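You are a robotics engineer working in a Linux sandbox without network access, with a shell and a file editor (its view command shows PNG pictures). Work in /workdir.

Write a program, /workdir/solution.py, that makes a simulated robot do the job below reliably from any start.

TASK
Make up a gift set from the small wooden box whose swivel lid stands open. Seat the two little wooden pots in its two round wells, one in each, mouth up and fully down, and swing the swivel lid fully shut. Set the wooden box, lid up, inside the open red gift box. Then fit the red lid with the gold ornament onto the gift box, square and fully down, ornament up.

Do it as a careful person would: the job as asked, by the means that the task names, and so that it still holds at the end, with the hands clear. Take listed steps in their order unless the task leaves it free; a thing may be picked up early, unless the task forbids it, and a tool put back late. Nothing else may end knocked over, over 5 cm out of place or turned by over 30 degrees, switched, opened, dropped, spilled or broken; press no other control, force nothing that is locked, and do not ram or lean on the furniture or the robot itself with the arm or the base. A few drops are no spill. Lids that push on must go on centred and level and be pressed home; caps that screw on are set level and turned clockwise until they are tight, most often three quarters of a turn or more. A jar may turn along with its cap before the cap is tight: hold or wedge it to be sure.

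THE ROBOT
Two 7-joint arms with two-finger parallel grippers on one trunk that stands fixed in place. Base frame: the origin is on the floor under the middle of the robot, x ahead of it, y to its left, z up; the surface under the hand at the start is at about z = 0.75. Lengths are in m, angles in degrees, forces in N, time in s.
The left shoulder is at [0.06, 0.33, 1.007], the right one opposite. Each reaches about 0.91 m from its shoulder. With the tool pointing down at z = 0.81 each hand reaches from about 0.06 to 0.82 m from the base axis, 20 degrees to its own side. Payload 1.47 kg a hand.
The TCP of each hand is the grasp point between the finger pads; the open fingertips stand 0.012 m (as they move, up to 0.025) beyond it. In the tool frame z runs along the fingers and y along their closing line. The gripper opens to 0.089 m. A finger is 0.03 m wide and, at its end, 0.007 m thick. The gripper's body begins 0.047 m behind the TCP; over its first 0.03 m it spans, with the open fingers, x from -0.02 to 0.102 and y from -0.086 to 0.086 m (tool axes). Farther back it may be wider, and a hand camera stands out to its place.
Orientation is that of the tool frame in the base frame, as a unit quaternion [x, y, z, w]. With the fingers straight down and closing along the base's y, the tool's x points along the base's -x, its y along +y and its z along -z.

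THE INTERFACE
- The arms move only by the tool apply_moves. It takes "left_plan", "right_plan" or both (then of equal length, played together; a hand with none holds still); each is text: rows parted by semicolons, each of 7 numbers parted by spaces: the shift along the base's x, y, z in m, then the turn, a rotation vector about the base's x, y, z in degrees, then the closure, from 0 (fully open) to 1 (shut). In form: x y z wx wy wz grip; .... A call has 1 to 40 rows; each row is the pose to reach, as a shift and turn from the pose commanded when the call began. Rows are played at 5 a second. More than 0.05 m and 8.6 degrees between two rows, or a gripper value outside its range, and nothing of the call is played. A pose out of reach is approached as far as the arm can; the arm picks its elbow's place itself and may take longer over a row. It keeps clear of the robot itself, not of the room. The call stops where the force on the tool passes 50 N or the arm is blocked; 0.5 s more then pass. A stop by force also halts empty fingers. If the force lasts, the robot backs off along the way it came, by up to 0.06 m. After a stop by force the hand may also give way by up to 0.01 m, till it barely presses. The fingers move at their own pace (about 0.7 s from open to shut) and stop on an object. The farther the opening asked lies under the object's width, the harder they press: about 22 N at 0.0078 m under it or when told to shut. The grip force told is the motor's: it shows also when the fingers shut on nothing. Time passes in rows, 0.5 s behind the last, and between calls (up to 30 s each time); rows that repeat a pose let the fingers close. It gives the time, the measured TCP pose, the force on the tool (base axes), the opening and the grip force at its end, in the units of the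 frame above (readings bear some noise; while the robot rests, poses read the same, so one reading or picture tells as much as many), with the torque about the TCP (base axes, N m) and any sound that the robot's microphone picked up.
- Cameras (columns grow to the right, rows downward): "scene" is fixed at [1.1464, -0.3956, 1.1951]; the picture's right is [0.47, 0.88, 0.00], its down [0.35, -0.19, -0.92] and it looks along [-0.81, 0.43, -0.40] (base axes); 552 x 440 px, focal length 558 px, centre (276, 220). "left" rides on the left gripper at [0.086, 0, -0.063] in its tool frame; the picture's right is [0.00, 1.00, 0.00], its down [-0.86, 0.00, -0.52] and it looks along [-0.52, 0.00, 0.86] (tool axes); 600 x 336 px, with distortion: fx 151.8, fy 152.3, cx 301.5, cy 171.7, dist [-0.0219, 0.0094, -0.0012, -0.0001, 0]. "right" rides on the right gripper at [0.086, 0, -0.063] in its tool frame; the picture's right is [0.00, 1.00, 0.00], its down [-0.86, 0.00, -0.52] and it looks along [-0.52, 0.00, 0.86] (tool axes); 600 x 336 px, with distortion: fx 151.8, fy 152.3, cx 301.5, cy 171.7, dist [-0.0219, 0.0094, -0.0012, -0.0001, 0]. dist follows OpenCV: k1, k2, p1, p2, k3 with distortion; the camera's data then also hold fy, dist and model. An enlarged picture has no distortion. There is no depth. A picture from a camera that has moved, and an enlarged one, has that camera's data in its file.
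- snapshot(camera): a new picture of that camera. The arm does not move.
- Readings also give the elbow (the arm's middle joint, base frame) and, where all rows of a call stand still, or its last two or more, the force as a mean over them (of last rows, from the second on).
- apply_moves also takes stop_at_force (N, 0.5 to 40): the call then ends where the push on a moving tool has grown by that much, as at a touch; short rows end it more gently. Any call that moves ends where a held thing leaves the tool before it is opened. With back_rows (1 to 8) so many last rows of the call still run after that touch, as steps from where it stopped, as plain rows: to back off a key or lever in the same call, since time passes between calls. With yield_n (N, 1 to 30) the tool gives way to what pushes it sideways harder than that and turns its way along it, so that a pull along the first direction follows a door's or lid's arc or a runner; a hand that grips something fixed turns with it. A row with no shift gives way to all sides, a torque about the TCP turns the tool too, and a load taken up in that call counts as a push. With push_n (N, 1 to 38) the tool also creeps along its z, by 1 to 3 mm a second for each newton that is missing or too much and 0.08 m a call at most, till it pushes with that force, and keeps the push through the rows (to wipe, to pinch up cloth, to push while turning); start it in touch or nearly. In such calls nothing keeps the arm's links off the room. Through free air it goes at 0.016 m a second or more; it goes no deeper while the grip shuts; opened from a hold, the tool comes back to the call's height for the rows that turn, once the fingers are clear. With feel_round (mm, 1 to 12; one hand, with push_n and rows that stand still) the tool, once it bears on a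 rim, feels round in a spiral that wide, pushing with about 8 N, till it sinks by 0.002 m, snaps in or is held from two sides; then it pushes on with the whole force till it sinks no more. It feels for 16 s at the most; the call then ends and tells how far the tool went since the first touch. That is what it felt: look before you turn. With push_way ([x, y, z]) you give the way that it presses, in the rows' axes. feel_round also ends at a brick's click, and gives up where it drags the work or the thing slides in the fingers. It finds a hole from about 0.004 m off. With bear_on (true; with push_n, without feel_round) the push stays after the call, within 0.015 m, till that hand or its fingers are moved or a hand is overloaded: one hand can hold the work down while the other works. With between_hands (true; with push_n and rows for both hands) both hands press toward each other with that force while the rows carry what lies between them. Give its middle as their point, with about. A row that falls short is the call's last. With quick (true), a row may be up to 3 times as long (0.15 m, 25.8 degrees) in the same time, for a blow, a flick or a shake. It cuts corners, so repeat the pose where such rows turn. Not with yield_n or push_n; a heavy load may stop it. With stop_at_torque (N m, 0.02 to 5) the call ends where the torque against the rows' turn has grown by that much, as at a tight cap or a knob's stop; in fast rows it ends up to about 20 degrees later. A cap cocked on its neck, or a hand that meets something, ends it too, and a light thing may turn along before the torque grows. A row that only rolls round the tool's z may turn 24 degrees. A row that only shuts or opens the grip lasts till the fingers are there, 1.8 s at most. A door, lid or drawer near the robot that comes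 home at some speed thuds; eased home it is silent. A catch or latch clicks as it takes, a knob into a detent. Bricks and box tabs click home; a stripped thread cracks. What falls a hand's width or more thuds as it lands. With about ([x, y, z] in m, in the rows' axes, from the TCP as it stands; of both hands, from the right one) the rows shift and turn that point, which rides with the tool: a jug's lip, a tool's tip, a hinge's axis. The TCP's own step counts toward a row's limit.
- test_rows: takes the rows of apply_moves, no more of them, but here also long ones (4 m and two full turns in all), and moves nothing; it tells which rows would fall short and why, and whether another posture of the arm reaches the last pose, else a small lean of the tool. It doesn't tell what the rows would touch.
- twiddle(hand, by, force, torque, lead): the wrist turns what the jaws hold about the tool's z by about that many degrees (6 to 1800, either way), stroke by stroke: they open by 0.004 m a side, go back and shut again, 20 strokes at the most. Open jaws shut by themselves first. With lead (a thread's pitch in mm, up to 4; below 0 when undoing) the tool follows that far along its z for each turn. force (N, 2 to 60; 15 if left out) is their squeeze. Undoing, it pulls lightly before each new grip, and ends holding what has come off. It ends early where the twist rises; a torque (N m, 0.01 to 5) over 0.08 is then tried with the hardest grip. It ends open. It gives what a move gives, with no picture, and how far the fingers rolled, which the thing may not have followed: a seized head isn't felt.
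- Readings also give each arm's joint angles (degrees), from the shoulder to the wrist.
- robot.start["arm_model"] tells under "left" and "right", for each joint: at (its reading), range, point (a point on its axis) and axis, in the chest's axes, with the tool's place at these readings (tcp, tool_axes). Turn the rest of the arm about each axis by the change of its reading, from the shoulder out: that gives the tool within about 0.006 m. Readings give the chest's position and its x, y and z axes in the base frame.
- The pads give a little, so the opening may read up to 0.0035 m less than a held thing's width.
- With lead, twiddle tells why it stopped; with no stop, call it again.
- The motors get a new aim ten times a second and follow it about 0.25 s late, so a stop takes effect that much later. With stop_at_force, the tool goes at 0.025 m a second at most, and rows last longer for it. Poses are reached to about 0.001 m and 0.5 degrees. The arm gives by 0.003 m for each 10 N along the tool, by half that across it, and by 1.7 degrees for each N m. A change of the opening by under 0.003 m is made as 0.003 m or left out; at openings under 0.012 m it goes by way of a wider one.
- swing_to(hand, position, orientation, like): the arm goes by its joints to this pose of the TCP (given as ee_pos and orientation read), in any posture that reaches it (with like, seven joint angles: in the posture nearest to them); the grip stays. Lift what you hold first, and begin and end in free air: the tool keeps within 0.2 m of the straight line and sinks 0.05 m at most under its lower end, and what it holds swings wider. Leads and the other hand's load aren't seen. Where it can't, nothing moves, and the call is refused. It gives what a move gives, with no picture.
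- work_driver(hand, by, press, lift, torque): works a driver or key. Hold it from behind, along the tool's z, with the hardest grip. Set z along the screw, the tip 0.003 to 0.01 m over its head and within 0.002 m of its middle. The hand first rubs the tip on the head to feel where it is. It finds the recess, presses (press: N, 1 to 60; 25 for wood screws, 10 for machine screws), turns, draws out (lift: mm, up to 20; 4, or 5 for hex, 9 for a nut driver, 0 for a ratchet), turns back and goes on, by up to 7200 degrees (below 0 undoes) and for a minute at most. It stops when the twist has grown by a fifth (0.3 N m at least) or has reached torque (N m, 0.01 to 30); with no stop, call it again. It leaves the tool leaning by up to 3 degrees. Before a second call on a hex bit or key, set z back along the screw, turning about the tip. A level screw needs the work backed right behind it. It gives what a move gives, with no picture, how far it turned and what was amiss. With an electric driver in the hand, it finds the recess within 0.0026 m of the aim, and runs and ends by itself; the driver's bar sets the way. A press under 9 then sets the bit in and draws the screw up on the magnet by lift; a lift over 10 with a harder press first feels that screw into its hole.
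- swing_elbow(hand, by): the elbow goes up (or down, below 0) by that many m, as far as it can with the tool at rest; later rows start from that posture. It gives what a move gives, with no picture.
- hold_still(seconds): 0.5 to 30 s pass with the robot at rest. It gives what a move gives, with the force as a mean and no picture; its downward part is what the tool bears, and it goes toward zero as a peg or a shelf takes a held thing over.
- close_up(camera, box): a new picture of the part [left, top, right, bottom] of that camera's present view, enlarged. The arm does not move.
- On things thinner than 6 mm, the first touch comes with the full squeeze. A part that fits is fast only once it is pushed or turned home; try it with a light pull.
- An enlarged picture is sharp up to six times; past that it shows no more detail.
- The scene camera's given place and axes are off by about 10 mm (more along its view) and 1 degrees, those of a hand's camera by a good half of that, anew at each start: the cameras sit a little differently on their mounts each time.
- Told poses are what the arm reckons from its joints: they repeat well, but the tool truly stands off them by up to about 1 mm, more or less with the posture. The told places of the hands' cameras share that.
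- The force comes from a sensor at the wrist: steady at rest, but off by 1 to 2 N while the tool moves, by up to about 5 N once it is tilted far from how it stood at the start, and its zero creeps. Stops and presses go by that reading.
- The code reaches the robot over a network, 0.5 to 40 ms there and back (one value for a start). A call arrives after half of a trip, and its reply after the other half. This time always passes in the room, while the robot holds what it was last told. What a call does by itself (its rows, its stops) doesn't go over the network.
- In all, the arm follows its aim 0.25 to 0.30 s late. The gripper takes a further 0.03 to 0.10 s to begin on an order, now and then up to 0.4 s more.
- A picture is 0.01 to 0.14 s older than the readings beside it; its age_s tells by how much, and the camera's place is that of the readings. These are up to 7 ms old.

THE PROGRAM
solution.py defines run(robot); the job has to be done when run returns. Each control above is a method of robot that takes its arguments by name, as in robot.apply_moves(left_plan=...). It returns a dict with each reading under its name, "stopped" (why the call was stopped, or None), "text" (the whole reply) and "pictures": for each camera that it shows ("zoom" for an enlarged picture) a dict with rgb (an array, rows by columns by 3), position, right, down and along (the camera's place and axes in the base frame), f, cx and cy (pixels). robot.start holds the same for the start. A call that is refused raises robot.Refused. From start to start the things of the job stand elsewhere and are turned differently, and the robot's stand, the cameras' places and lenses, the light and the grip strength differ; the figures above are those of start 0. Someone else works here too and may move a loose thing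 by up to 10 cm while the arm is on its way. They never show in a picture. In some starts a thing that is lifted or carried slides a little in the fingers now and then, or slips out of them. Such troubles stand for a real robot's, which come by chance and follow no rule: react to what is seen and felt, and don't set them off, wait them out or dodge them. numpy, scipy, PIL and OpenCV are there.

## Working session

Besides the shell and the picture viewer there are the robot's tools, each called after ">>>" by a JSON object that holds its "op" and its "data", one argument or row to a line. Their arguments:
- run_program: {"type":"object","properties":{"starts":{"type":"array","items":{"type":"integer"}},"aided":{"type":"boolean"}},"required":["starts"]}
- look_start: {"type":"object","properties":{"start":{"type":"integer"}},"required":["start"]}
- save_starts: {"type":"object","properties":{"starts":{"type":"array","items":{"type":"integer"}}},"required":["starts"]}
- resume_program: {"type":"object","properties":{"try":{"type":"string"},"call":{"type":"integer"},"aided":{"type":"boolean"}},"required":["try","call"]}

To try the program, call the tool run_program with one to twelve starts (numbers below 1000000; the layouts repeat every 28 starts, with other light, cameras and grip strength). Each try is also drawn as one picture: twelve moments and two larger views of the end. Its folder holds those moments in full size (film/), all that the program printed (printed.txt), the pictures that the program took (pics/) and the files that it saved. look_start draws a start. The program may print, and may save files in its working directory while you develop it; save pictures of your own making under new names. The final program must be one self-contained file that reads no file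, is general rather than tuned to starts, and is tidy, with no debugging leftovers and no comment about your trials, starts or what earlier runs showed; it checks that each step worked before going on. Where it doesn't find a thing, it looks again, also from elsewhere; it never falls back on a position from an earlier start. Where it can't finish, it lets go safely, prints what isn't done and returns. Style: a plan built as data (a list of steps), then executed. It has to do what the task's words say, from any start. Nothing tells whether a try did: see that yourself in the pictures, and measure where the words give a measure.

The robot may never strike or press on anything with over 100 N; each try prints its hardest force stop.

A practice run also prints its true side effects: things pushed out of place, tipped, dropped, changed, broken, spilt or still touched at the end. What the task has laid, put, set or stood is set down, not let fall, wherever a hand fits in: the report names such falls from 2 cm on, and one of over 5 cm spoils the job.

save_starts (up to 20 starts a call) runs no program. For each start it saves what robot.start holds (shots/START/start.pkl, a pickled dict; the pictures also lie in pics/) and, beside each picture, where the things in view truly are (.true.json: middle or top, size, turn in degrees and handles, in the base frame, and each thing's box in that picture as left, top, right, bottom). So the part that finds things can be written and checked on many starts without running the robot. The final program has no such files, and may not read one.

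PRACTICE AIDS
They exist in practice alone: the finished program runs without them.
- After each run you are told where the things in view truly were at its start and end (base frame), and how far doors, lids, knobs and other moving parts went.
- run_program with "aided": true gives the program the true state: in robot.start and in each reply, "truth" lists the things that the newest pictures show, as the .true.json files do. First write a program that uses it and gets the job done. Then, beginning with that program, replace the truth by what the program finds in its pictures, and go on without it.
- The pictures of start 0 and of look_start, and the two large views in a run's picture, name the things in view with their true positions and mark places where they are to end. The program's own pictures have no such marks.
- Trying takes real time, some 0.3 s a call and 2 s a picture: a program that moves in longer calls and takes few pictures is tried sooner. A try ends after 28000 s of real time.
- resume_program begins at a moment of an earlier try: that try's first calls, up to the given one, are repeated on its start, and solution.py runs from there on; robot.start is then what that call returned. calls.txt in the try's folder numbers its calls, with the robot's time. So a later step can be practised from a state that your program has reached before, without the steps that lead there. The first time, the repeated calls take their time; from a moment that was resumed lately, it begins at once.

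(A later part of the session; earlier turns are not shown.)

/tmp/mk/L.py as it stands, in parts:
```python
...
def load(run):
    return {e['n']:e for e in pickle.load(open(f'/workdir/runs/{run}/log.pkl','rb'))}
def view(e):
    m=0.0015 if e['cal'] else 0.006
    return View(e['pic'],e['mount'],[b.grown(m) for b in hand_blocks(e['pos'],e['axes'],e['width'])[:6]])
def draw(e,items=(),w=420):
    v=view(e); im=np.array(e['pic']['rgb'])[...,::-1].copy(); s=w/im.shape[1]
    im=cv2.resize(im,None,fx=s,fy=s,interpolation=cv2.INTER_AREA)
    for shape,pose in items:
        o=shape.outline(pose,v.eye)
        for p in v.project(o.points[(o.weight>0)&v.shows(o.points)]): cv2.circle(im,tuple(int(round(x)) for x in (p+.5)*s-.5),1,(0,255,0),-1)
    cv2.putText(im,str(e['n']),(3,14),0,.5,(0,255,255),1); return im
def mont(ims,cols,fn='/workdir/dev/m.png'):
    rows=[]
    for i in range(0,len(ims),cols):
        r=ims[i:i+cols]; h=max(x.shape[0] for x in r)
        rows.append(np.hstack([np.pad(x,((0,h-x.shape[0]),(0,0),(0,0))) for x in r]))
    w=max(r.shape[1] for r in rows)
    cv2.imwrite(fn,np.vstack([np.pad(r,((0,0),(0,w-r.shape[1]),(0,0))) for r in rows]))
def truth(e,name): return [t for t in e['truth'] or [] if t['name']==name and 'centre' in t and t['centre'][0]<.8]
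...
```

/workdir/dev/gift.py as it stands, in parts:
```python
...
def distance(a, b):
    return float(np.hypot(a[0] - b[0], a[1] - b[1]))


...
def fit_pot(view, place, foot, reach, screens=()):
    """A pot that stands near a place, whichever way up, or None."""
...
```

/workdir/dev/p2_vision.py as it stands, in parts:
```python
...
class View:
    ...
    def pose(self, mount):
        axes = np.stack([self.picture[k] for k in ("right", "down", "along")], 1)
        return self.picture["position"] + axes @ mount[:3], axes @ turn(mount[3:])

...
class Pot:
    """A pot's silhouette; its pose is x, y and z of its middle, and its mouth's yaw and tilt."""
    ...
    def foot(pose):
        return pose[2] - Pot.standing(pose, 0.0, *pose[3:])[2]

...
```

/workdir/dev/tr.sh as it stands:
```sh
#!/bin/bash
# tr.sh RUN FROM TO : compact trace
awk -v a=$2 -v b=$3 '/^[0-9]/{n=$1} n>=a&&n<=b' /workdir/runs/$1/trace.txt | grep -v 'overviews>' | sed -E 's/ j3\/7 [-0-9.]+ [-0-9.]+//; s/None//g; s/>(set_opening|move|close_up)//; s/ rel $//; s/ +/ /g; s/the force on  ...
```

```bash
cd /workdir; dev/tr.sh 029_start45 128 129 | cut -c1-120; dev/tr.sh 029_start45 145 148 | cut -c1-200;  grep -h "upend.*short\|upend.*reach\|upend.*limit" runs/029_start45/trace.txt | head -2 | cut -c1-300; cd dev; cat > t9.py <<'E'
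from L import *
import glob
ims=[]
for r in sorted(glob.glob('/workdir/runs/029*/log.pkl')):
  E=load(r.split('/')[3]); last=None
  for n,e in E.items():
    if e['st'][-2:]==['look_at_pot','close_up'] and 'study_pot' in e['st']:
        p=e['pots'][0]; t=min(truth(e,'wooden pot'),key=lambda t:distance(t['centre'],p),default=None)
        if t and t['tilt']==90 and len(ims)<6:
            f=fit_pot(view(e),p,Pot.foot(p),.007); print(r[-10:-8],n,p[3:],f and f.pose[3:],t['centre'])
            ims.append(cv2.resize(draw(e,[(WholePot,f.pose)] if f else [],300),(200,200)))
mont(ims,6)
E
python3 t9.py
```

```text
128 232.2 seat_pot>turn_pot_over>study_pot>approach>travel [0.4609, -0.2673, 0.8446] yaw -171.1 w 0.0888
129 close_up seat_pot>turn_pot_over>study_pot>approach>look_at_pot
 T wooden pot (0.462, -0.27, 0.766) -81.0 90 
 fit Pot [ 0.456 -0.2705 0.7585] [0. 0.] 0.46 22.0 d [-5.3 -3.4 0. ] 
 fit Pot [ 0.456 -0.2705 0.7585] [ 0. 180.] 0.46 22.0 d [-5.3 -3.4 0. ] 
 fit Pot [ 0.4608 -0.2692 0.7666] [ 9.9 90. ] 1.00 48.0 d [-0.5 -2.2 0. ] 
145 259.8 seat_pot>turn_pot_over>upend [0.4341, -0.2717, 0.8027] yaw 158.6 w 0.0321
146 261.6 seat_pot>turn_pot_over>upend [0.4455, -0.2757, 0.8004] yaw 158.7 w 0.0321
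147 263.4 seat_pot>turn_pot_over>upend [0.4539, -0.279, 0.7927] yaw 158.8 w 0.0321
148 265.7 seat_pot>turn_pot_over>upend>feel [0.453, -0.2789, 0.78] yaw 158.8 w 0.0321 stopped in row 9 (right hand): FORCE
166 296.4 seat_pot>turn_pot_over>upend>descend>feel [0.3975, -0.2641, 0.8026] yaw -168.9 w 0.0467 j3/7 -112.1 89.0 right hand out of reach, approached as far as the arm can: row 8 (row 8: joint 5 at its en
200 365.2 seat_pot>turn_pot_over>upend>descend>feel [0.3972, -0.2635, 0.8052] yaw -169.3 w 0.0473 j3/7 -107.3 97.6 right hand out of reach, approached as far as the arm can: row 7 (row 7: joint 5 at its en
45 129 [188.9193  90.    ] [ 9.8702 90.    ] [0.462, -0.27, 0.766]
45 153 [158.6781  90.    ] [-21.3795  90.    ] [0.436, -0.272, 0.766]
46 96 [180. 180.] None [0.768, -0.055, 0.767]
46 140 [180. 180.] None [0.768, -0.055, 0.767]
46 170 [180. 180.] [180. 180.] [0.768, -0.055, 0.767]
46 199 [180. 180.] [184.3405  90.    ] [0.768, -0.055, 0.767]
```

View /workdir/dev/m.png

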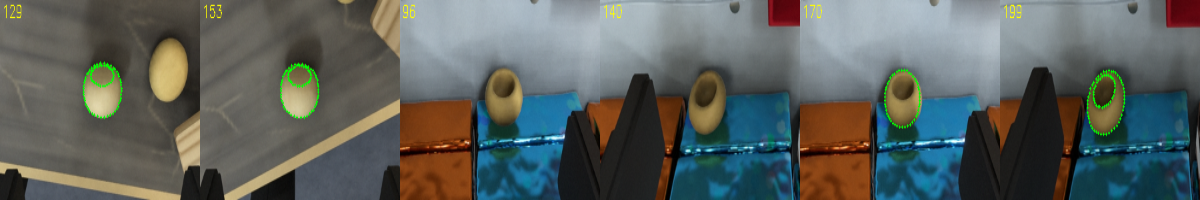

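```bash
cd /workdir && cat dev/build.sh && wc -l dev/p*.py && cat dev/p1_head.py dev/p2_vision.py
```

```text
#!/bin/bash
cd /workdir; cat dev/p[1-8]_*.py > dev/gift.py; cp dev/gift.py solution.py; [ "$1" = debug ] && cat dev/p9_debug.py >> solution.py; python3 -c "exec(open('solution.py').read())"; wc -l solution.py
  157 dev/p1_head.py
  326 dev/p2_vision.py
  188 dev/p3_search.py
  185 dev/p4_arm.py
  327 dev/p5_bench.py
  464 dev/p6_task.py
   71 dev/p7_plan.py
   54 dev/p9_debug.py
 1772 total
"""Makes up a gift set: two pots into the wooden box, its swivel lid shut, the
wooden box into the red gift box, and the red lid on top.

The hand cameras are calibrated on the gift box, and each thing is located by
fitting its outline to the edges in a picture just before it is handled.
Lengths are in m, angles in degrees, forces in N.
"""
from collections import Counter, namedtuple
from functools import lru_cache, partial
from itertools import product

import cv2
import numpy as np
from scipy.spatial.transform import Rotation

# ---------------------------------------------------------------- the things
TABLE = 0.75
STOCK_HEIGHT = 0.17                             # parcels and bins at the back of the table
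POT_RADIUS, POT_HEIGHT, POT_BULGE, POT_MOUTH = 0.0166, 0.017, 0.0077, 0.0097
CASE = np.array([0.099, 0.048, 0.026])          # the wooden box without its lid
SWIVEL = np.array([0.099, 0.048, 0.0067])       # its swivel lid
PIN = np.array([-0.0450, -0.0193])              # the lid's pin, from the box's middle
WELLS, WELL_RADIUS, WELL_FLOOR = (-0.0228, 0.0228), 0.019, 0.0025
GIFT = np.array([0.165, 0.157, 0.040])          # the red gift box
GIFT_WALL, GIFT_FLOOR = 0.003, 0.004
COVER = np.array([0.173, 0.165, 0.0383])        # the red lid
COVER_SHEET, KNOB_WIDTH, KNOB_HEIGHT = 0.004, 0.024, 0.016

# ----------------------------------------------------------------- the robot
OPENING = 0.0888
SHOULDER = {"left": np.array([0.06, 0.33, 1.007]), "right": np.array([0.06, -0.33, 1.007])}
SIDE = {"left": 1, "right": -1}
ARM_LENGTH, WRIST_BACK, WRIST_UP = 0.645, 0.076, 0.247
UP = np.array([0.0, 0.0, 1.0])


class Trouble(Exception):
    """A step did not go as it should have."""


class NoWay(Trouble):
    """This hand cannot get at a thing, though the other one may."""


# ------------------------------------------------------------------ geometry
def wrap(angle, period=360.0):
    return (angle + period / 2) % period - period / 2


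def heading(angle):
    return np.array([np.cos(np.radians(angle)), np.sin(np.radians(angle))])


def about_z(angle):
    c, s = heading(angle)
    return np.array([[c, -s, 0.0], [s, c, 0.0], [0.0, 0.0, 1.0]])


def turn(vector):
    return cv2.Rodrigues(np.radians(np.asarray(vector, float)))[0]


def turn_vector(matrix):
    return Rotation.from_matrix(matrix).as_rotvec(degrees=True)


def yaw_of(axes):
    """The turn about the vertical of a thing or of a downward tool."""
    return np.degrees(np.arctan2(-axes[0, 1], axes[1, 1]))


def downward(yaw, lean=0.0):
    """Tool axes with the fingers down, closing along y at yaw 0; a lean raises the camera."""
    return about_z(yaw) @ turn([0, 180 + lean, 0])


def unit(vectors):
    return vectors / np.maximum(np.linalg.norm(vectors, axis=-1, keepdims=True), 1e-12)


def distance(a, b):
    return float(np.hypot(a[0] - b[0], a[1] - b[1]))


def above(place, height):
    return np.array([place[0], place[1], height])


def circle(count):
    angles = np.arange(count) * 2 * np.pi / count
    return np.stack([np.cos(angles), np.sin(angles), 0 * angles], 1)


def fingertip(width):
    """How far the fingertips stand beyond the TCP: they swing on links."""
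    return np.sqrt(0.055 ** 2 - (0.0355 - (OPENING - width) / 2) ** 2) - 0.030


class Block(namedtuple("Block", "centre axes half")):
    """A cuboid."""

    def local(self, points):
        return (points - self.centre) @ self.axes

    def world(self, points):
        return self.centre + np.asarray(points) @ self.axes.T

    def grown(self, by):
        return self._replace(half=self.half + by)

    def gap(self, points):
        """Signed distance of points from the surface."""
        excess = np.abs(self.local(points)) - self.half
        return np.linalg.norm(np.maximum(excess, 0), axis=-1) + np.minimum(excess.max(-1), 0)

    def hides(self, eye, points):
        start = self.local(eye)
        way = self.local(points) - start + 1e-12
        a, b = (-self.half - start) / way, (self.half - start) / way
        enter, leave = np.minimum(a, b).max(-1), np.maximum(a, b).min(-1)
        return (enter < leave) & (enter < 1) & (leave > 0)

    def skin(self, pitch):
        """Points spread over the surface."""
        ticks = [np.linspace(-1, 1, int(2 * h / pitch) + 2) for h in self.half]
        grid = np.stack(np.meshgrid(*ticks), -1).reshape(-1, 3)
        return self.world(grid[np.abs(grid).max(1) == 1] * self.half)


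def hand_blocks(position, axes, width):
    """The gripper as cuboids: pads, fingers and links, then its body and camera."""
    tip, half = fingertip(width), width / 2
    finger = [((-0.015, half, tip - 0.042), (0.015, half + 0.007, tip)),
              ((-0.011, half, tip - 0.065), (0.011, half + 0.017, tip - 0.013)),
              ((-0.018, half, -0.070), (0.018, half + 0.045, tip - 0.055))]
    spans = [np.array(span) * (1, side, 1) for span in finger for side in (1, -1)]
    spans += [np.array([(-0.040, -0.062, -0.160), (0.040, 0.062, -0.052)]),
              np.array([(-0.062, -0.025, -0.150), (-0.040, 0.025, -0.080)]),
              np.array([(0.070, -0.025, -0.100), (0.112, 0.025, -0.047)])]
    return [Block(position + axes @ s.mean(0), axes, np.abs(s[1] - s[0]) / 2) for s in spans]


@lru_cache(maxsize=None)
def hand_skin(width):
    """Points on the gripper, in its tool frame."""
    blocks = hand_blocks(np.zeros(3), np.eye(3), width)
    return np.vstack([block.skin(0.008 if i < 4 else 0.03) for i, block in enumerate(blocks)])


def skin(blocks, pitch=0.012):
    return np.vstack([block.skin(pitch) for block in blocks])


def clearance(points, blocks):
    return min(block.gap(points).min() for block in blocks)


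# ------------------------------------------------------------------ pictures
class View:
    """A picture from a hand camera, with the correction of that camera's mount."""

    def __init__(self, picture, mount, screens=()):
        self.picture, self.mount, self.screens = picture, mount, list(screens)
        self.rgb = cv2.GaussianBlur(np.asarray(picture["rgb"], np.float32), (0, 0), 0.8)
        self.eye, self.axes = self.pose(mount)

    def pose(self, mount):
        axes = np.stack([self.picture[k] for k in ("right", "down", "along")], 1)
        return self.picture["position"] + axes @ mount[:3], axes @ turn(mount[3:])

    def project(self, points, mount=None):
        eye, axes = (self.eye, self.axes) if mount is None else self.pose(mount)
        lens, seen = self.picture, (points - eye) @ axes
        depth = np.maximum(seen[..., 2], 1e-3)
        x, y = seen[..., 0] / depth, seen[..., 1] / depth
        if "dist" in lens:
            k1, k2, p1, p2, k3 = lens["dist"]
            r = np.minimum(x * x + y * y, 9.0)
            gain = 1 + r * (k1 + r * (k2 + r * k3))
            x, y = (x * gain + 2 * p1 * x * y + p2 * (r + 2 * x * x),
                    y * gain + p1 * (r + 2 * y * y) + 2 * p2 * x * y)
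        return np.stack([lens["cx"] + lens["f"] * x,
                         lens["cy"] + lens.get("fy", lens["f"]) * y], -1) - 0.5

    def scale(self, points):
        """Pixels to a metre at these points."""
        return self.picture["f"] / np.maximum((points - self.eye) @ self.axes[:, 2], 0.02)

    def shows(self, points, screens=()):
        pixels = self.project(points)
        shown = np.all((pixels > 2) & (pixels < np.array(self.rgb.shape[1::-1]) - 3), -1)
        for block in [*self.screens, *screens]:
            shown &= ~block.hides(self.eye, points)
        return shown

    def sample(self, pixels):
        where = np.clip(pixels, -1, 2000).astype(np.float32).reshape(len(pixels), -1, 2)
        colours = cv2.remap(self.rgb, where, None, cv2.INTER_LINEAR,
                            borderMode=cv2.BORDER_REPLICATE)
        return colours.reshape(*pixels.shape[:-1], 3)

    def colours(self, points, screens=()):
        """The colours at those of the points that are in sight."""
        return self.sample(self.project(points))[self.shows(points, screens)]


def is_red(rgb):
    return (rgb[..., 0] > 2.2 * rgb[..., 1] + 12) & (rgb[..., 2] > 0.7 * rgb[..., 1] - 4)


def is_blue(rgb):
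    return rgb[..., 2] > 1.7 * rgb[..., 0] + 25


# Colour mixes in which a thing is brighter than what lies round it.
WOOD_TONES = np.array([[0.5, 0.5, 0.0], [0.0, 1.5, -1.5]])
RED_TONES = np.array([[1.0, -1.0, 0.0]])


# -------------------------------------------------------------------- shapes
# Points on a thing's edges, each edge's direction, the way from its bright side
# to its dark one, and how much it counts (0 where it cannot be seen).
Outline = namedtuple("Outline", "points along outward weight")
FAINT = 0.03


def joined(*outlines):
    return Outline(*(np.concatenate(part) for part in zip(*outlines)))


def screened(outline, block, eye):
    return outline._replace(weight=outline.weight * ~block.hides(eye, outline.points))


def _cube_edges():
    rows = []
    for axis, count in ((0, 36), (1, 24), (2, 4)):
        along, one, other = np.roll(np.eye(3), -axis, 0)
        for a, b, t in product((1, -1), (1, -1), np.linspace(-1, 1, count + 2)[1:-1]):
            rows.append((a * one + b * other + t * along, along, a * one, b * other))
    return np.array(rows).transpose(1, 0, 2)


CUBE_EDGES = _cube_edges()
ON_TOP = CUBE_EDGES[0, :, 2] == 1


def block_outline(block, eye, screen=None):
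    """The silhouette of a cuboid; its lower edges lie in shade and are faint."""
    spots, along, one, other = CUBE_EDGES
    sight = block.local(eye) - spots * block.half
    shown = ((sight * one).sum(1) > 0) != ((sight * other).sum(1) > 0)
    points = block.world(spots * block.half)
    if screen is not None:
        shown &= ~screen.hides(eye, eye + 2 * (points - eye))
    return Outline(points, along @ block.axes.T, (one + other) @ block.axes.T,
                   shown * np.where(ON_TOP, 1.0, FAINT))


def top_outline(block):
    spots, along, one, other = CUBE_EDGES[:, ON_TOP]
    return Outline(block.world(spots * block.half), along @ block.axes.T,
                   ((one + other) * (1, 1, 0)) @ block.axes.T, np.ones(len(spots)))


def hole_outline(centre, radius, count, axes=np.eye(3)):
    ring = circle(count) @ axes.T
    return Outline(centre + radius * ring, np.cross(axes[:, 2], ring), -ring, np.ones(count))


def top_edges(size):
    """Points and outward normals round the top of a cuboid of that size."""
    spots, _, one, other = CUBE_EDGES
    return (spots * size / 2)[ON_TOP, :2], (one + other)[ON_TOP, :2]


class Pot:
    """A pot's silhouette; its pose is x, y and z of its middle, and its mouth's yaw and tilt."""
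    tones, slack, steps = WOOD_TONES, 0.0006, np.array([1e-3] * 3 + [4.0] * 2)

    @staticmethod
    def standing(place, foot, yaw=0.0, tilt=0.0):
        return np.array([*place[:2], foot + (POT_RADIUS if tilt == 90 else POT_HEIGHT / 2), yaw, tilt])

    @staticmethod
    def foot(pose):
        return pose[2] - Pot.standing(pose, 0.0, *pose[3:])[2]

    @staticmethod
    def flipped(pose):
        return np.array([*pose[:3], pose[3] + 180, 180 - pose[4]])

    @staticmethod
    def axes(pose):
        return about_z(pose[3]) @ turn([0, pose[4], 0])

    @staticmethod
    def blocks(pose):
        half = np.array([0.94 * POT_RADIUS, 0.42 * POT_RADIUS, POT_HEIGHT / 2])
        return [Block(pose[:3], Pot.axes(pose) @ about_z(angle), half) for angle in (0, 45, 90, 135)]

    @staticmethod
    def outline(pose, eye):
        sight, axes = unit(pose[:3] - eye), Pot.axes(pose)
        across = unit(np.cross(sight, [1.0, 0.0, 0.01]))
        ring = circle(48) @ np.stack([across, np.cross(sight, across), sight])
        normal = unit(ring - sight * 0.9 * POT_RADIUS / np.linalg.norm(pose[:3] - eye)) @ axes
        bulge = np.array([POT_BULGE, POT_BULGE, POT_HEIGHT / 2])
        points = (POT_RADIUS - POT_BULGE) * unit(normal * (1, 1, 0)) + bulge * unit(normal * bulge)
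        return Outline(pose[:3] + points @ axes.T, np.cross(sight, ring), ring, np.ones(48))


class Mouth(Pot):
    """The mouth of a pot."""

    @staticmethod
    def outline(pose, eye):
        axes = Pot.axes(pose)
        edge = hole_outline(pose[:3] + axes[:, 2] * (POT_HEIGHT / 2 - 0.0005), POT_MOUTH, 32, axes)
        return edge._replace(weight=edge.weight * (unit(eye - pose[:3]) @ axes[:, 2] > 0.25))


class WholePot(Pot):
    """A pot with its mouth, against any background."""
    tones = np.vstack([WOOD_TONES, -WOOD_TONES])

    @staticmethod
    def outline(pose, eye):
        return joined(Pot.outline(pose, eye), Mouth.outline(pose, eye))


class Case:
    """The wooden box; its pose is x, y and z of its foot, its yaw and the lid's angle."""
    tones, slack, steps = WOOD_TONES, 0.0006, np.array([1e-3] * 3 + [1.0] * 2)

    @staticmethod
    def pin(pose):
        return pose[:2] + about_z(pose[3])[:2, :2] @ PIN

    @staticmethod
    def well(pose, index):
        return np.array([*(pose[:2] + WELLS[index] * heading(pose[3])), pose[2] + CASE[2]])

    @staticmethod
    def wells(pose):
        return [hole_outline(Case.well(pose, index), WELL_RADIUS, 40) for index in (0, 1)]

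    @staticmethod
    def blocks(pose):
        lid_axes = about_z(pose[3] + pose[4])
        lid_centre = [*(Case.pin(pose) - lid_axes[:2, :2] @ PIN), pose[2] + CASE[2] + SWIVEL[2] / 2]
        return [Block(pose[:3] + UP * CASE[2] / 2, about_z(pose[3]), CASE / 2),
                Block(np.array(lid_centre), lid_axes, SWIVEL / 2)]

    @staticmethod
    def outline(pose, eye):
        body, lid = Case.blocks(pose)
        wells = screened(joined(*Case.wells(pose)), lid.grown(0.001), eye)
        return joined(block_outline(body, eye, lid.grown(-0.0002)),
                      block_outline(lid, eye, body.grown(-0.0002)), wells)


class BoxedCase(Case):
    """The wooden box in the gift box: only its top stands out, bluer than the lining."""
    tones, slack = np.array([[0.0, 0.0, 1.0]]), 0.001

    @staticmethod
    def outline(pose, eye):
        body, lid = Case.blocks(pose)
        below = joined(top_outline(body), *Case.wells(pose))
        return joined(top_outline(lid), screened(below, lid.grown(0.003), eye))


class Gift:
    """The gift box; its pose is x, y and z of its top, its yaw and its tilts about x and y."""
    size, tones, slack, steps = GIFT, RED_TONES, 0.0012, np.array([1e-3] * 3 + [0.5] * 3)

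    @classmethod
    def blocks(cls, pose):
        axes = turn([pose[4], pose[5], 0]) @ about_z(pose[3])
        return [Block(pose[:3] - axes[:, 2] * cls.size[2] / 2, axes, cls.size / 2)]

    @classmethod
    def outline(cls, pose, eye):
        """The silhouette less its foot in the shade, and the near rim's inner edge."""
        edge = block_outline(cls.blocks(pose)[0], eye)
        near = (ON_TOP & (edge.weight == 0))[:, None]
        inward = -edge.outward * (1, 1, 0)
        return Outline(edge.points + near * GIFT_WALL * inward + np.outer(~ON_TOP, UP * 0.003),
                       edge.along, np.where(near, inward, edge.outward),
                       np.maximum(edge.weight, FAINT * ON_TOP))


class Cover(Gift):
    """The red lid, by the edges of its top."""
    size, slack = COVER, 0.0006

    @classmethod
    def outline(cls, pose, eye):
        return top_outline(cls.blocks(pose)[0])


NAMES = {Pot: "pot", Case: "wooden box", Gift: "gift box", Cover: "red lid"}


# ------------------------------------------------------------------- fitting
# share: of the edge points in sight, those that the picture bears out; count: their number.
# Of the faint ones, no more than half are expected and counted.
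Fit = namedtuple("Fit", "pose share count mount")
Match = namedtuple("Match", "index pixels normals weight faint sought")


def match_edges(view, shape, pose, reach, screens):
    """Seeks each edge point of the shape across its edge, up to reach away."""
    edge = shape.outline(pose, view.eye)
    index = np.flatnonzero((edge.weight > 0) & view.shows(edge.points, screens))
    if not len(index):
        return Match(index, np.zeros((0, 2)), np.zeros((0, 2)), np.zeros(0), index, np.zeros(2))
    faint = (edge.weight[index] < 1).astype(int)
    points = edge.points[index]
    pixels = view.project(points)
    along = unit(view.project(points + 1e-4 * edge.along[index]) - pixels)
    normals = along[:, ::-1] * (1, -1)
    outward = view.project(points + 1e-4 * edge.outward[index]) - pixels
    normals *= np.sign((normals * outward).sum(1, keepdims=True))
    span = np.maximum(reach * view.scale(points), 2.5)[:, None]
    offsets = np.arange(-np.ceil(span.max()) - 2, np.ceil(span.max()) + 3)
    line = pixels[:, None] + offsets[:, None] * normals[:, None]
    tone = sum(view.sample(line + k * along[:, None]) for k in (-1.5, 0, 1.5)) / 3 @ shape.tones.T
    fall, offsets = (tone[:, :-2] - tone[:, 2:]).max(2) / 2, offsets[2:-2]
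    before, here, after = fall[:, :-2], fall[:, 1:-1], fall[:, 2:]
    peak = (here >= before) & (here > after) & (here > 2.0) & (np.abs(offsets) <= span)
    merit = peak * np.sqrt(np.abs(here)) * np.exp(-0.7 * (offsets / span) ** 2)
    best = np.arange(len(index)), merit.argmax(1)
    bend = np.minimum(before[best] - 2 * here[best] + after[best], -1e-6)
    shift = offsets[best[1]] + 0.5 * (before[best] - after[best]) / bend
    found = peak[best]
    return Match(index[found], (pixels + shift[:, None] * normals)[found], normals[found],
                 (edge.weight[index] * np.minimum(here[best] / 10, 1))[found],
                 faint[found], np.bincount(faint, minlength=2))


def fit(views, shape, pose, free, reach=0.004, screens=(), pinned=(0, 0, 0), calibrate=False):
    """Fits the free parts of a pose, and on demand the camera's mount, to the pictures.

    The thing is not shifted along the pinned direction.
    """
    size = len(pose)
    state = np.concatenate([pose, views[0].mount])
    free = [*free, *(range(size, size + 6) if calibrate else ())]
    steps = np.diag([*shape.steps, *[1e-3] * 3, *[0.2] * 3])[free]
    steps[:, :3] -= np.outer(steps[:, :3] @ pinned, pinned)

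    def misses(state):
        return np.concatenate([
            ((view.project(shape.outline(state[:size], view.eye).points[m.index], state[size:])
              - m.pixels) * m.normals).sum(1) for view, m in zip(views, matches)])

    for span in np.geomspace(reach, 0.0012, 3 + int(reach / 0.003)):
        for view in views:
            view.eye, view.axes = view.pose(state[size:])
        matches = [match_edges(view, shape, state[:size], span, screens) for view in views]
        weight = np.concatenate([m.weight for m in matches])
        if len(weight) < 8:
            return Fit(np.array(pose), 0.0, 0, views[0].mount)
        scale = np.mean([view.scale(state[:3]) for view in views])
        miss = misses(state)
        slope = np.stack([(misses(state + 0.1 * step) - miss) / 0.1 for step in steps], 1)
        change = np.zeros(len(free))
        for spread in np.geomspace(0.6, 0.2, 6) * max(span * scale, 3.0):
            trust = weight / (1 + ((miss + slope @ change) / spread) ** 2) ** 2
            change = -np.linalg.solve((slope.T * trust) @ slope + 0.01 * np.eye(len(free)),
                                      (slope.T * trust) @ miss)
        state = state + change @ steps
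    scales = np.concatenate([view.scale(shape.outline(state[:size], view.eye).points[m.index])
                             for view, m in zip(views, matches)])
    close = np.abs(misses(state)) < np.maximum(0.9, shape.slack * np.maximum(scales, scale))
    borne_out = np.bincount(np.concatenate([m.faint for m in matches])[close], minlength=2)
    expected = sum(m.sought for m in matches) * (1, 0.5)
    count = np.minimum(borne_out, expected).sum()
    return Fit(state[:size], count / expected.sum(), count, state[size:])
```

```bash
cd /workdir && cat dev/p3_search.py dev/p4_arm.py
```

```text
# ----------------------------------------------------------------- searching
WORK_AREA = np.array([[0.28, -0.40], [0.86, 0.62]])


def around(place, radius):
    return np.array([place[:2] - radius, place[:2] + radius])


def plan_view(view, area, height, pitch):
    """A grid on a level plane, the colours seen there and which of them are in sight."""
    x, y = np.meshgrid(*(np.arange(lo, hi, pitch) for lo, hi in area.T), indexing="ij")
    grid = np.stack([x, y, np.full_like(x, height)], -1)
    return grid, view.sample(view.project(grid)), view.shows(grid)


def sweep(view, area, height, tones, edges, yaws, count, pitch=0.002):
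    """The places and yaws at which a flat outline best lies on the picture's edges."""
    grid, rgb, shown = plan_view(view, area, height, pitch)
    tone = cv2.GaussianBlur(rgb @ tones.sum(0).astype(np.float32), (0, 0), 0.7)
    fall = -np.array(np.gradient(tone))
    fall *= shown / (np.hypot(*fall) + 8)
    half = int(np.linalg.norm(edges[0], axis=1).max() / pitch) + 2
    best, best_yaw = np.full(tone.shape, -1.0), np.zeros(tone.shape)
    for yaw in yaws:
        points, normals = (part @ about_z(yaw)[:2, :2].T for part in edges)
        kernel = np.zeros((2 * half + 1, 2 * half + 1, 2), np.float32)
        np.add.at(kernel, tuple(np.round(points / pitch).astype(int).T + half), normals)
        score = sum(cv2.filter2D(fall[i], -1, kernel[..., i], borderType=cv2.BORDER_CONSTANT)
                    for i in (0, 1)) / len(points)
        best_yaw[score > best] = yaw
        best = np.maximum(best, score)
    peaks = []
    while len(peaks) < count and best.max() > 0.1:
        cell = np.unravel_index(best.argmax(), best.shape)
        peaks.append((grid[cell], best_yaw[cell]))
        best[np.linalg.norm(grid - grid[cell], axis=-1) < 5 * pitch] = -1
    return peaks


def glance(view, shape, pose):
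    """A quick measure of how well an outline lies on the picture's edges."""
    edge = shape.outline(pose, view.eye)
    inner, outer = (view.sample(view.project(edge.points + by * edge.outward * (1, 1, 0)))
                    for by in (-0.003, 0.003))
    fall = (inner - outer) @ shape.tones.sum(0)
    return float((edge.weight * fall / (np.abs(fall) + 20)).sum())


def merit(found):
    return found.count * found.share ** 2


def red_share(view, points, screens=()):
    colours = view.colours(points, screens)
    return is_red(colours).mean() if len(colours) > 3 else np.nan


def looks_wooden(view, points, screens=()):
    colours = view.colours(points, screens)
    if len(colours) < 4:
        return False
    red, green, blue = np.median(colours, 0)
    return green > 60 and 0.85 * green < red < 1.45 * green and blue < 1.02 * green


def fit_red(view, shape, guess, reaches, screens=(), quarters=(0, 90), pinned=(0, 0, 0)):
    """The gift box or the red lid near a guess, or None; off the table it may be tilted."""
    free = [0, 1, 3] if guess[2] == TABLE + shape.size[2] else range(6)
    found = max((fit([view], shape, guess + (0, 0, 0, quarter, 0, 0), free, reach, screens, pinned)
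                 for quarter, reach in product(quarters, reaches)), key=merit)
    return found if found.share > 0.8 and found.count >= 24 else None


def has_right_top(view, shape, pose, screens):
    """Tells the pale inside of the gift box from the red top of its lid."""
    block = shape.blocks(pose)[0]
    if shape is Cover:
        rings = np.vstack([circle(24) * 0.7, circle(24) * 0.9])
        return red_share(view, block.world((rings + UP) * block.half), screens) > 0.95
    face = np.array(list(product(np.linspace(-0.9, 0.9, 9), np.linspace(-0.9, 0.9, 9), [1])))
    return red_share(view, block.world(face * block.half), screens) < 0.78


def search_red(view, shape, area, screens=(), lifts=(0.0,)):
    peaks = [peak for lift in lifts
             for peak in sweep(view, area, TABLE + shape.size[2] + lift, RED_TONES,
                               top_edges(shape.size), range(0, 180, 3), 8, pitch=0.004)]
    fits = [fit_red(view, shape, np.array([*place, yaw, 0, 0]), [0.010], screens)
            for place, yaw in peaks]
    return max((found for found in fits if found and has_right_top(view, shape, found.pose, screens)),
               key=merit, default=None)


def case_shape(foot):
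    return Case if foot == TABLE else BoxedCase


def fit_case(view, guess, reach, screens=(), free=(0, 1, 3, 4)):
    """The wooden box near a guess, or None."""
    found = fit([view], case_shape(guess[2]), guess, free, reach, screens)
    body, lid = Case.blocks(found.pose)
    tops = np.vstack([lid.world((circle(16) * 0.7 + UP) * lid.half),
                      body.world(np.array(list(product((-0.9, 0, 0.9), (-0.8, 0.8), [1]))) * body.half)])
    good = found.share > 0.66 and found.count >= 60 and -5 < found.pose[4] < 140
    return found if good and (found.count > 130 or looks_wooden(view, tops, screens)) else None


def search_case(view, area, screens=(), foot=TABLE):
    shape, ring = case_shape(foot), circle(40)[:, :2]
    points, normals = top_edges(CASE)
    body = (np.vstack([points, *(ring * WELL_RADIUS + (x, 0) for x in WELLS)]),
            np.vstack([normals, -ring, -ring]))
    yaws, angles, guesses = range(0, 180, 5), range(0, 136, 3), []
    for place, yaw in sweep(view, area, foot + CASE[2], shape.tones, body, yaws, 3):
        guesses.append([np.array([*place[:2], foot, yaw + half, angle])
                        for half, angle in product((0, 180), angles)])
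    for place, yaw in sweep(view, area, foot + CASE[2] + SWIVEL[2], shape.tones,
                            top_edges(SWIVEL), yaws, 3):
        guesses.append([])
        for half, angle in product((0, 180), angles):
            arms = (about_z(yaw + half) - about_z(yaw + half - angle))[:2, :2] @ PIN
            guesses[-1].append(np.array([*(place[:2] + arms), foot, yaw + half - angle, angle]))
    # Each group begins with the lid shut, which leaves too little of the box to judge at a glance.
    fits = [fit_case(view, guess, 0.006, screens) for group in guesses
            for guess in (group[0], max(group, key=partial(glance, view, shape)))]
    return max(filter(None, fits), key=merit, default=None)


def shows_mouth(view, pot, screens=()):
    """Whether the pot is dark where this pose has its mouth."""
    mouth = (circle(16) * 0.7 * POT_MOUTH + UP * POT_HEIGHT / 2) @ Pot.axes(pot).T
    body = 0.75 * (Pot.outline(pot, view.eye).points - pot[:3])
    mouth, body = (view.colours(pot[:3] + points, screens).sum(1) for points in (mouth, body))
    return min(len(mouth), len(body)) > 4 and np.median(mouth) < 0.87 * np.percentile(body, 80)


def fit_pot(view, place, foot, reach, screens=()):
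    """A pot that stands near a place, whichever way up, or None."""
    shape = Pot if foot < TABLE + 0.001 else WholePot
    for yaw, tilt in [(0, 0), (0, 180), *product(range(0, 360, 72), [90])]:
        found = fit([view], shape, Pot.standing(place, foot, yaw, tilt),
                    [0, 1, 3] if tilt == 90 else [0, 1], reach, screens)
        pot = found.pose
        body = pot[:3] + 0.75 * (Pot.outline(pot, view.eye).points - pot[:3])
        sure = (found.share > 0.85 and found.count >= 30) if tilt else (found.share > 0.7 and found.count >= 14)
        if sure and looks_wooden(view, body, screens):
            if Pot.axes(pot)[:, 2] @ (view.eye - pot[:3]) < 0:
                pot = Pot.flipped(pot)
            return found._replace(pose=pot if shows_mouth(view, pot, screens) else Pot.flipped(pot))
    return None


def search_pots(view, area, screens=(), foot=TABLE):
    ring = circle(48)[:, :2]
    peaks = (sweep(view, area, foot + POT_HEIGHT / 2, WOOD_TONES, (ring * POT_RADIUS, ring), [0], 10)
             + sweep(view, area, foot + POT_RADIUS, WOOD_TONES, (ring * (0.010, POT_RADIUS), ring),
                     range(0, 180, 45), 4)
             + sweep(view, area, foot + POT_HEIGHT, WOOD_TONES, (ring * POT_MOUTH, -ring), [0], 6))
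    fits = [fit_pot(view, place, foot, 0.005, screens) for place, _ in peaks]
    return sorted(filter(None, fits), key=merit, reverse=True)


def is_seated(view, case, index):
    """Whether a pot shows its mouth level, just as high as on the floor of this well."""
    well = Case.well(case, index)
    for nudge in [np.zeros(3), *0.002 * circle(4)]:
        found = fit([view], Mouth, Pot.standing(well + nudge, case[2] + WELL_FLOOR), [0, 1], 0.003)
        top = found.pose[:3] + UP * POT_HEIGHT / 2
        inside, rim = (view.colours(top + circle(24) * POT_MOUTH * k).sum(1) for k in (0.75, 1.2))
        if (found.share > 0.7 and distance(top, well) < WELL_RADIUS - POT_RADIUS + 0.0015
                and min(len(inside), len(rim)) > 4 and np.median(inside) < 0.9 * np.median(rim)):
            return True
    return False


def table_limits(views):
    """The x of the table's pale front edge and of the foot of the stacked parcels."""
    area, pitch = np.array([[0.28, -0.45], [0.95, 0.25]]), 0.002
    plans = [plan_view(view, area, TABLE, pitch) for view in views]
    rgb, shown = (np.concatenate([plan[i] for plan in plans], 1) for i in (1, 2))
    x = plans[0][0][:, 0, 0]
    tone = rgb @ WOOD_TONES.sum(0)
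    rise = np.clip(tone[3:] - tone[:-3], 0, 80) * shown[3:] * shown[:-3]
    blue = (is_blue(rgb) & shown).sum(1) > 0.04 / pitch
    front = x[1 + rise[x[3:] < 0.6].sum(1).argmax()]
    return front, x[blue & (x > front + 0.2)].min(initial=WORK_AREA[1, 0]) - 0.004


# ------------------------------------------------------------------ the arms
# What a hand holds: its name, its width between the pads, its cuboids in the tool frame.
Load = namedtuple("Load", "name width blocks")


class Arm:
    """One arm with its gripper and camera."""

    def __init__(self, robot, name):
        self.robot, self.name, self.side = robot, name, SIDE[name]
        self.mount, self.calibrated = np.zeros(6), False
        self.opening, self.parked = OPENING, False
        self.load = self.taken_from = None
        self.read(robot.start)
        self.aim, self.aim_axes = self.position, self.axes

    def read(self, reply):
        self.position = np.array(reply[self.name + "_ee_pos"])
        self.axes = Rotation.from_quat(reply[self.name + "_orientation"]).as_matrix()
        self.width = reply[self.name + "_width"]
        self.joints = reply[self.name + "_joint angles"]

    @property
    def yaw(self):
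        return yaw_of(self.aim_axes)

    def bearing(self, place):
        way = place[:2] - SHOULDER[self.name][:2]
        return np.degrees(np.arctan2(way[1], way[0]))

    def wrist(self, place, yaw):
        """The last joint's angle from 0 to 360, with the elbow up and the fingers down."""
        return (self.side * (yaw - self.bearing(place))) % 360

    def spare_reach(self, place):
        rise = place[2] + WRIST_UP - SHOULDER[self.name][2]
        return (np.sqrt(ARM_LENGTH ** 2 - rise ** 2) + WRIST_BACK
                - distance(place, SHOULDER[self.name]))

    def within_reach(self, place, spare=0.0):
        """The place, or the nearest one as high that the hand reaches."""
        short = min(self.spare_reach(place) - spare, 0)
        return above(place[:2] + short * heading(self.bearing(place)), place[2])

    def reaches(self, place, yaw, lean=0.0):
        if lean:
            place = place - WRIST_UP * (downward(yaw, lean)[:, 2] + UP)
        return self.spare_reach(place) > 0 and 20 <= self.wrist(place, yaw) <= 340

    def play(self, poses, **options):
        """Plays tool poses as rows; tells whether they all ran without a stop."""
        self.parked = False
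        for first in range(0, len(poses), 24):
            part = poses[first:first + 24]
            rows = [[*(position - self.aim), *turn_vector(axes @ self.aim_axes.T),
                     1 - self.opening / OPENING] for position, axes in part]
            plan = "; ".join(" ".join(f"{value:.5f}" for value in row) for row in rows)
            reply = self.robot.apply_moves(**{self.name + "_plan": plan}, **options)
            self.read(reply)
            # The arm scatters round its commanded pose, which is tracked by averaging.
            miss, twist = self.position - part[-1][0], turn_vector(self.axes @ part[-1][1].T)
            short = np.linalg.norm(miss) > 0.008 or np.linalg.norm(twist) > 3
            gain = 1.0 if short or reply["stopped"] or np.linalg.norm(miss) > 0.0013 else 0.3
            self.aim, self.aim_axes = part[-1][0] + gain * miss, turn(gain * twist) @ part[-1][1]
            self.check_load(settle=bool(reply["stopped"]))
            if reply["stopped"]:
                return False
            if short and "push_n" not in options:
                raise Trouble(f"the {self.name} hand fell short of its aim")
        return True

    def check_load(self, settle):
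        if self.load and settle:
            self.read(self.robot.hold_still(seconds=0.5))
        if self.load and self.width < self.load.width - 0.005:
            name, self.load = self.load.name, None
            raise Trouble(f"the {name} slipped out of the fingers")

    def line(self, position, axes, step):
        shift = position - self.aim
        twist = np.zeros(3) if axes is None else turn_vector(axes @ self.aim_axes.T)
        count = int(max(np.linalg.norm(shift) / step, np.linalg.norm(twist) / 6)) + 1
        return [(self.aim + t * shift, turn(t * twist) @ self.aim_axes)
                for t in np.arange(1, count + 1) / count]

    def follow(self, poses):
        if not self.play(poses):
            raise Trouble(f"the {self.name} hand was stopped on its way")

    def move(self, position, axes=None, step=0.02):
        self.follow(self.line(position, axes, step))

    def feel(self, position, axes=None, step=0.004, force=4):
        """Moves gently towards a pose; tells whether a touch ended the move."""
        return not self.play(self.line(position, axes, step), stop_at_force=force)

    def rise(self, height):
        if self.aim[2] < height - 0.003:
            self.move(self.within_reach(above(self.aim, height)), step=0.012 if self.load else 0.02)

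    def set_opening(self, opening):
        if opening != self.opening:
            self.opening = opening
            self.play([(self.aim, self.aim_axes)] * 2)

    def pinch(self, name, width):
        self.set_opening(width - 0.010)
        if abs(self.width - width) > 0.003:
            self.set_opening(min(max(self.width, width) + 0.010, OPENING))
            raise Trouble(f"the fingers did not close on the {name}")

    def pick_up(self, name, width, blocks):
        self.pinch(name, width)
        self.hold(name, width, blocks)
        self.taken_from = blocks[0].centre
        height = max(self.carry_height(), self.aim[2] + 0.008)
        self.move(self.within_reach(above(self.aim, height)), downward(self.yaw), step=0.012)

    def hold(self, name, width, blocks):
        """Notes how a thing sits in the hand."""
        self.load = Load(name, width, [
            Block((b.centre - self.position) @ self.axes, self.axes.T @ b.axes, b.half)
            for b in blocks])

    def holds(self, name):
        return bool(self.load) and self.load.name == name

    def held(self):
        return [Block(self.position + self.axes @ b.centre, self.axes @ b.axes, b.half)
                for b in (self.load.blocks if self.load else [])]

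    def carry_height(self):
        """The TCP's height at which the load clears the things, even if it sags in the fingers."""
        sag = 0.007 if self.holds(NAMES[Pot]) else 0.024
        return TABLE + GIFT[2] + sag + skin(self.load.blocks, 1.0)[:, 2].max()

    def pose_for(self, block):
        """The tool pose that brings the first cuboid of the load onto this one."""
        axes = block.axes @ self.load.blocks[0].axes.T
        return block.centre - axes @ self.load.blocks[0].centre, axes

    def release(self, by=0.010):
        width, self.load = self.width, None
        self.set_opening(width + 0.0015)
        self.set_opening(width + by)

    def swing(self, place, wrist):
        """Goes by the joints to a high place, or as near as it reaches, with the elbow up."""
        place, bearing = self.within_reach(place, 0.03), self.bearing(place)
        axes = downward(bearing + self.side * wrist)
        self.parked = False
        self.read(self.robot.swing_to(
            hand=self.name, position=place.tolist(),
            orientation=Rotation.from_matrix(axes).as_quat().tolist(),
            like=[float(-self.side * bearing), 15, 0, 100, 0, 60, float(wrist - 180)]))
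        self.aim, self.aim_axes = self.position, self.axes

    def park(self):
        if not self.parked:
            self.rise(HIGH)
            self.swing((0.33, 0.52 * self.side, 1.02), 60)
            self.parked = True

    def view(self, picture):
        fingers = hand_blocks(self.position, self.axes, self.width)[:6]
        margin = 0.0015 if self.calibrated else 0.006
        return View(picture, self.mount, [block.grown(margin) for block in fingers])

    def snapshot(self):
        return self.view(self.robot.snapshot(camera=self.name)["pictures"][self.name])

    def close_up(self, blocks, margin):
        """An enlarged picture that takes in these cuboids."""
        lens = self.robot.start["pictures"][self.name]
        began = Rotation.from_quat(self.robot.start[self.name + "_orientation"]).as_matrix()
        corners = (skin([block.grown(margin) for block in blocks], 1.0) - self.position) @ self.axes
        pixels = View(lens, self.mount).project(
            self.robot.start[self.name + "_ee_pos"] + corners @ began.T)
        size = np.array(lens["rgb"].shape[1::-1])
        low = np.clip(pixels.min(0), 0, size - 60)
        high = np.clip(pixels.max(0), low + 60, size)
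        reply = self.robot.close_up(camera=self.name, box=[int(v) for v in (*low, *high)])
        return self.view(reply["pictures"]["zoom"])
```

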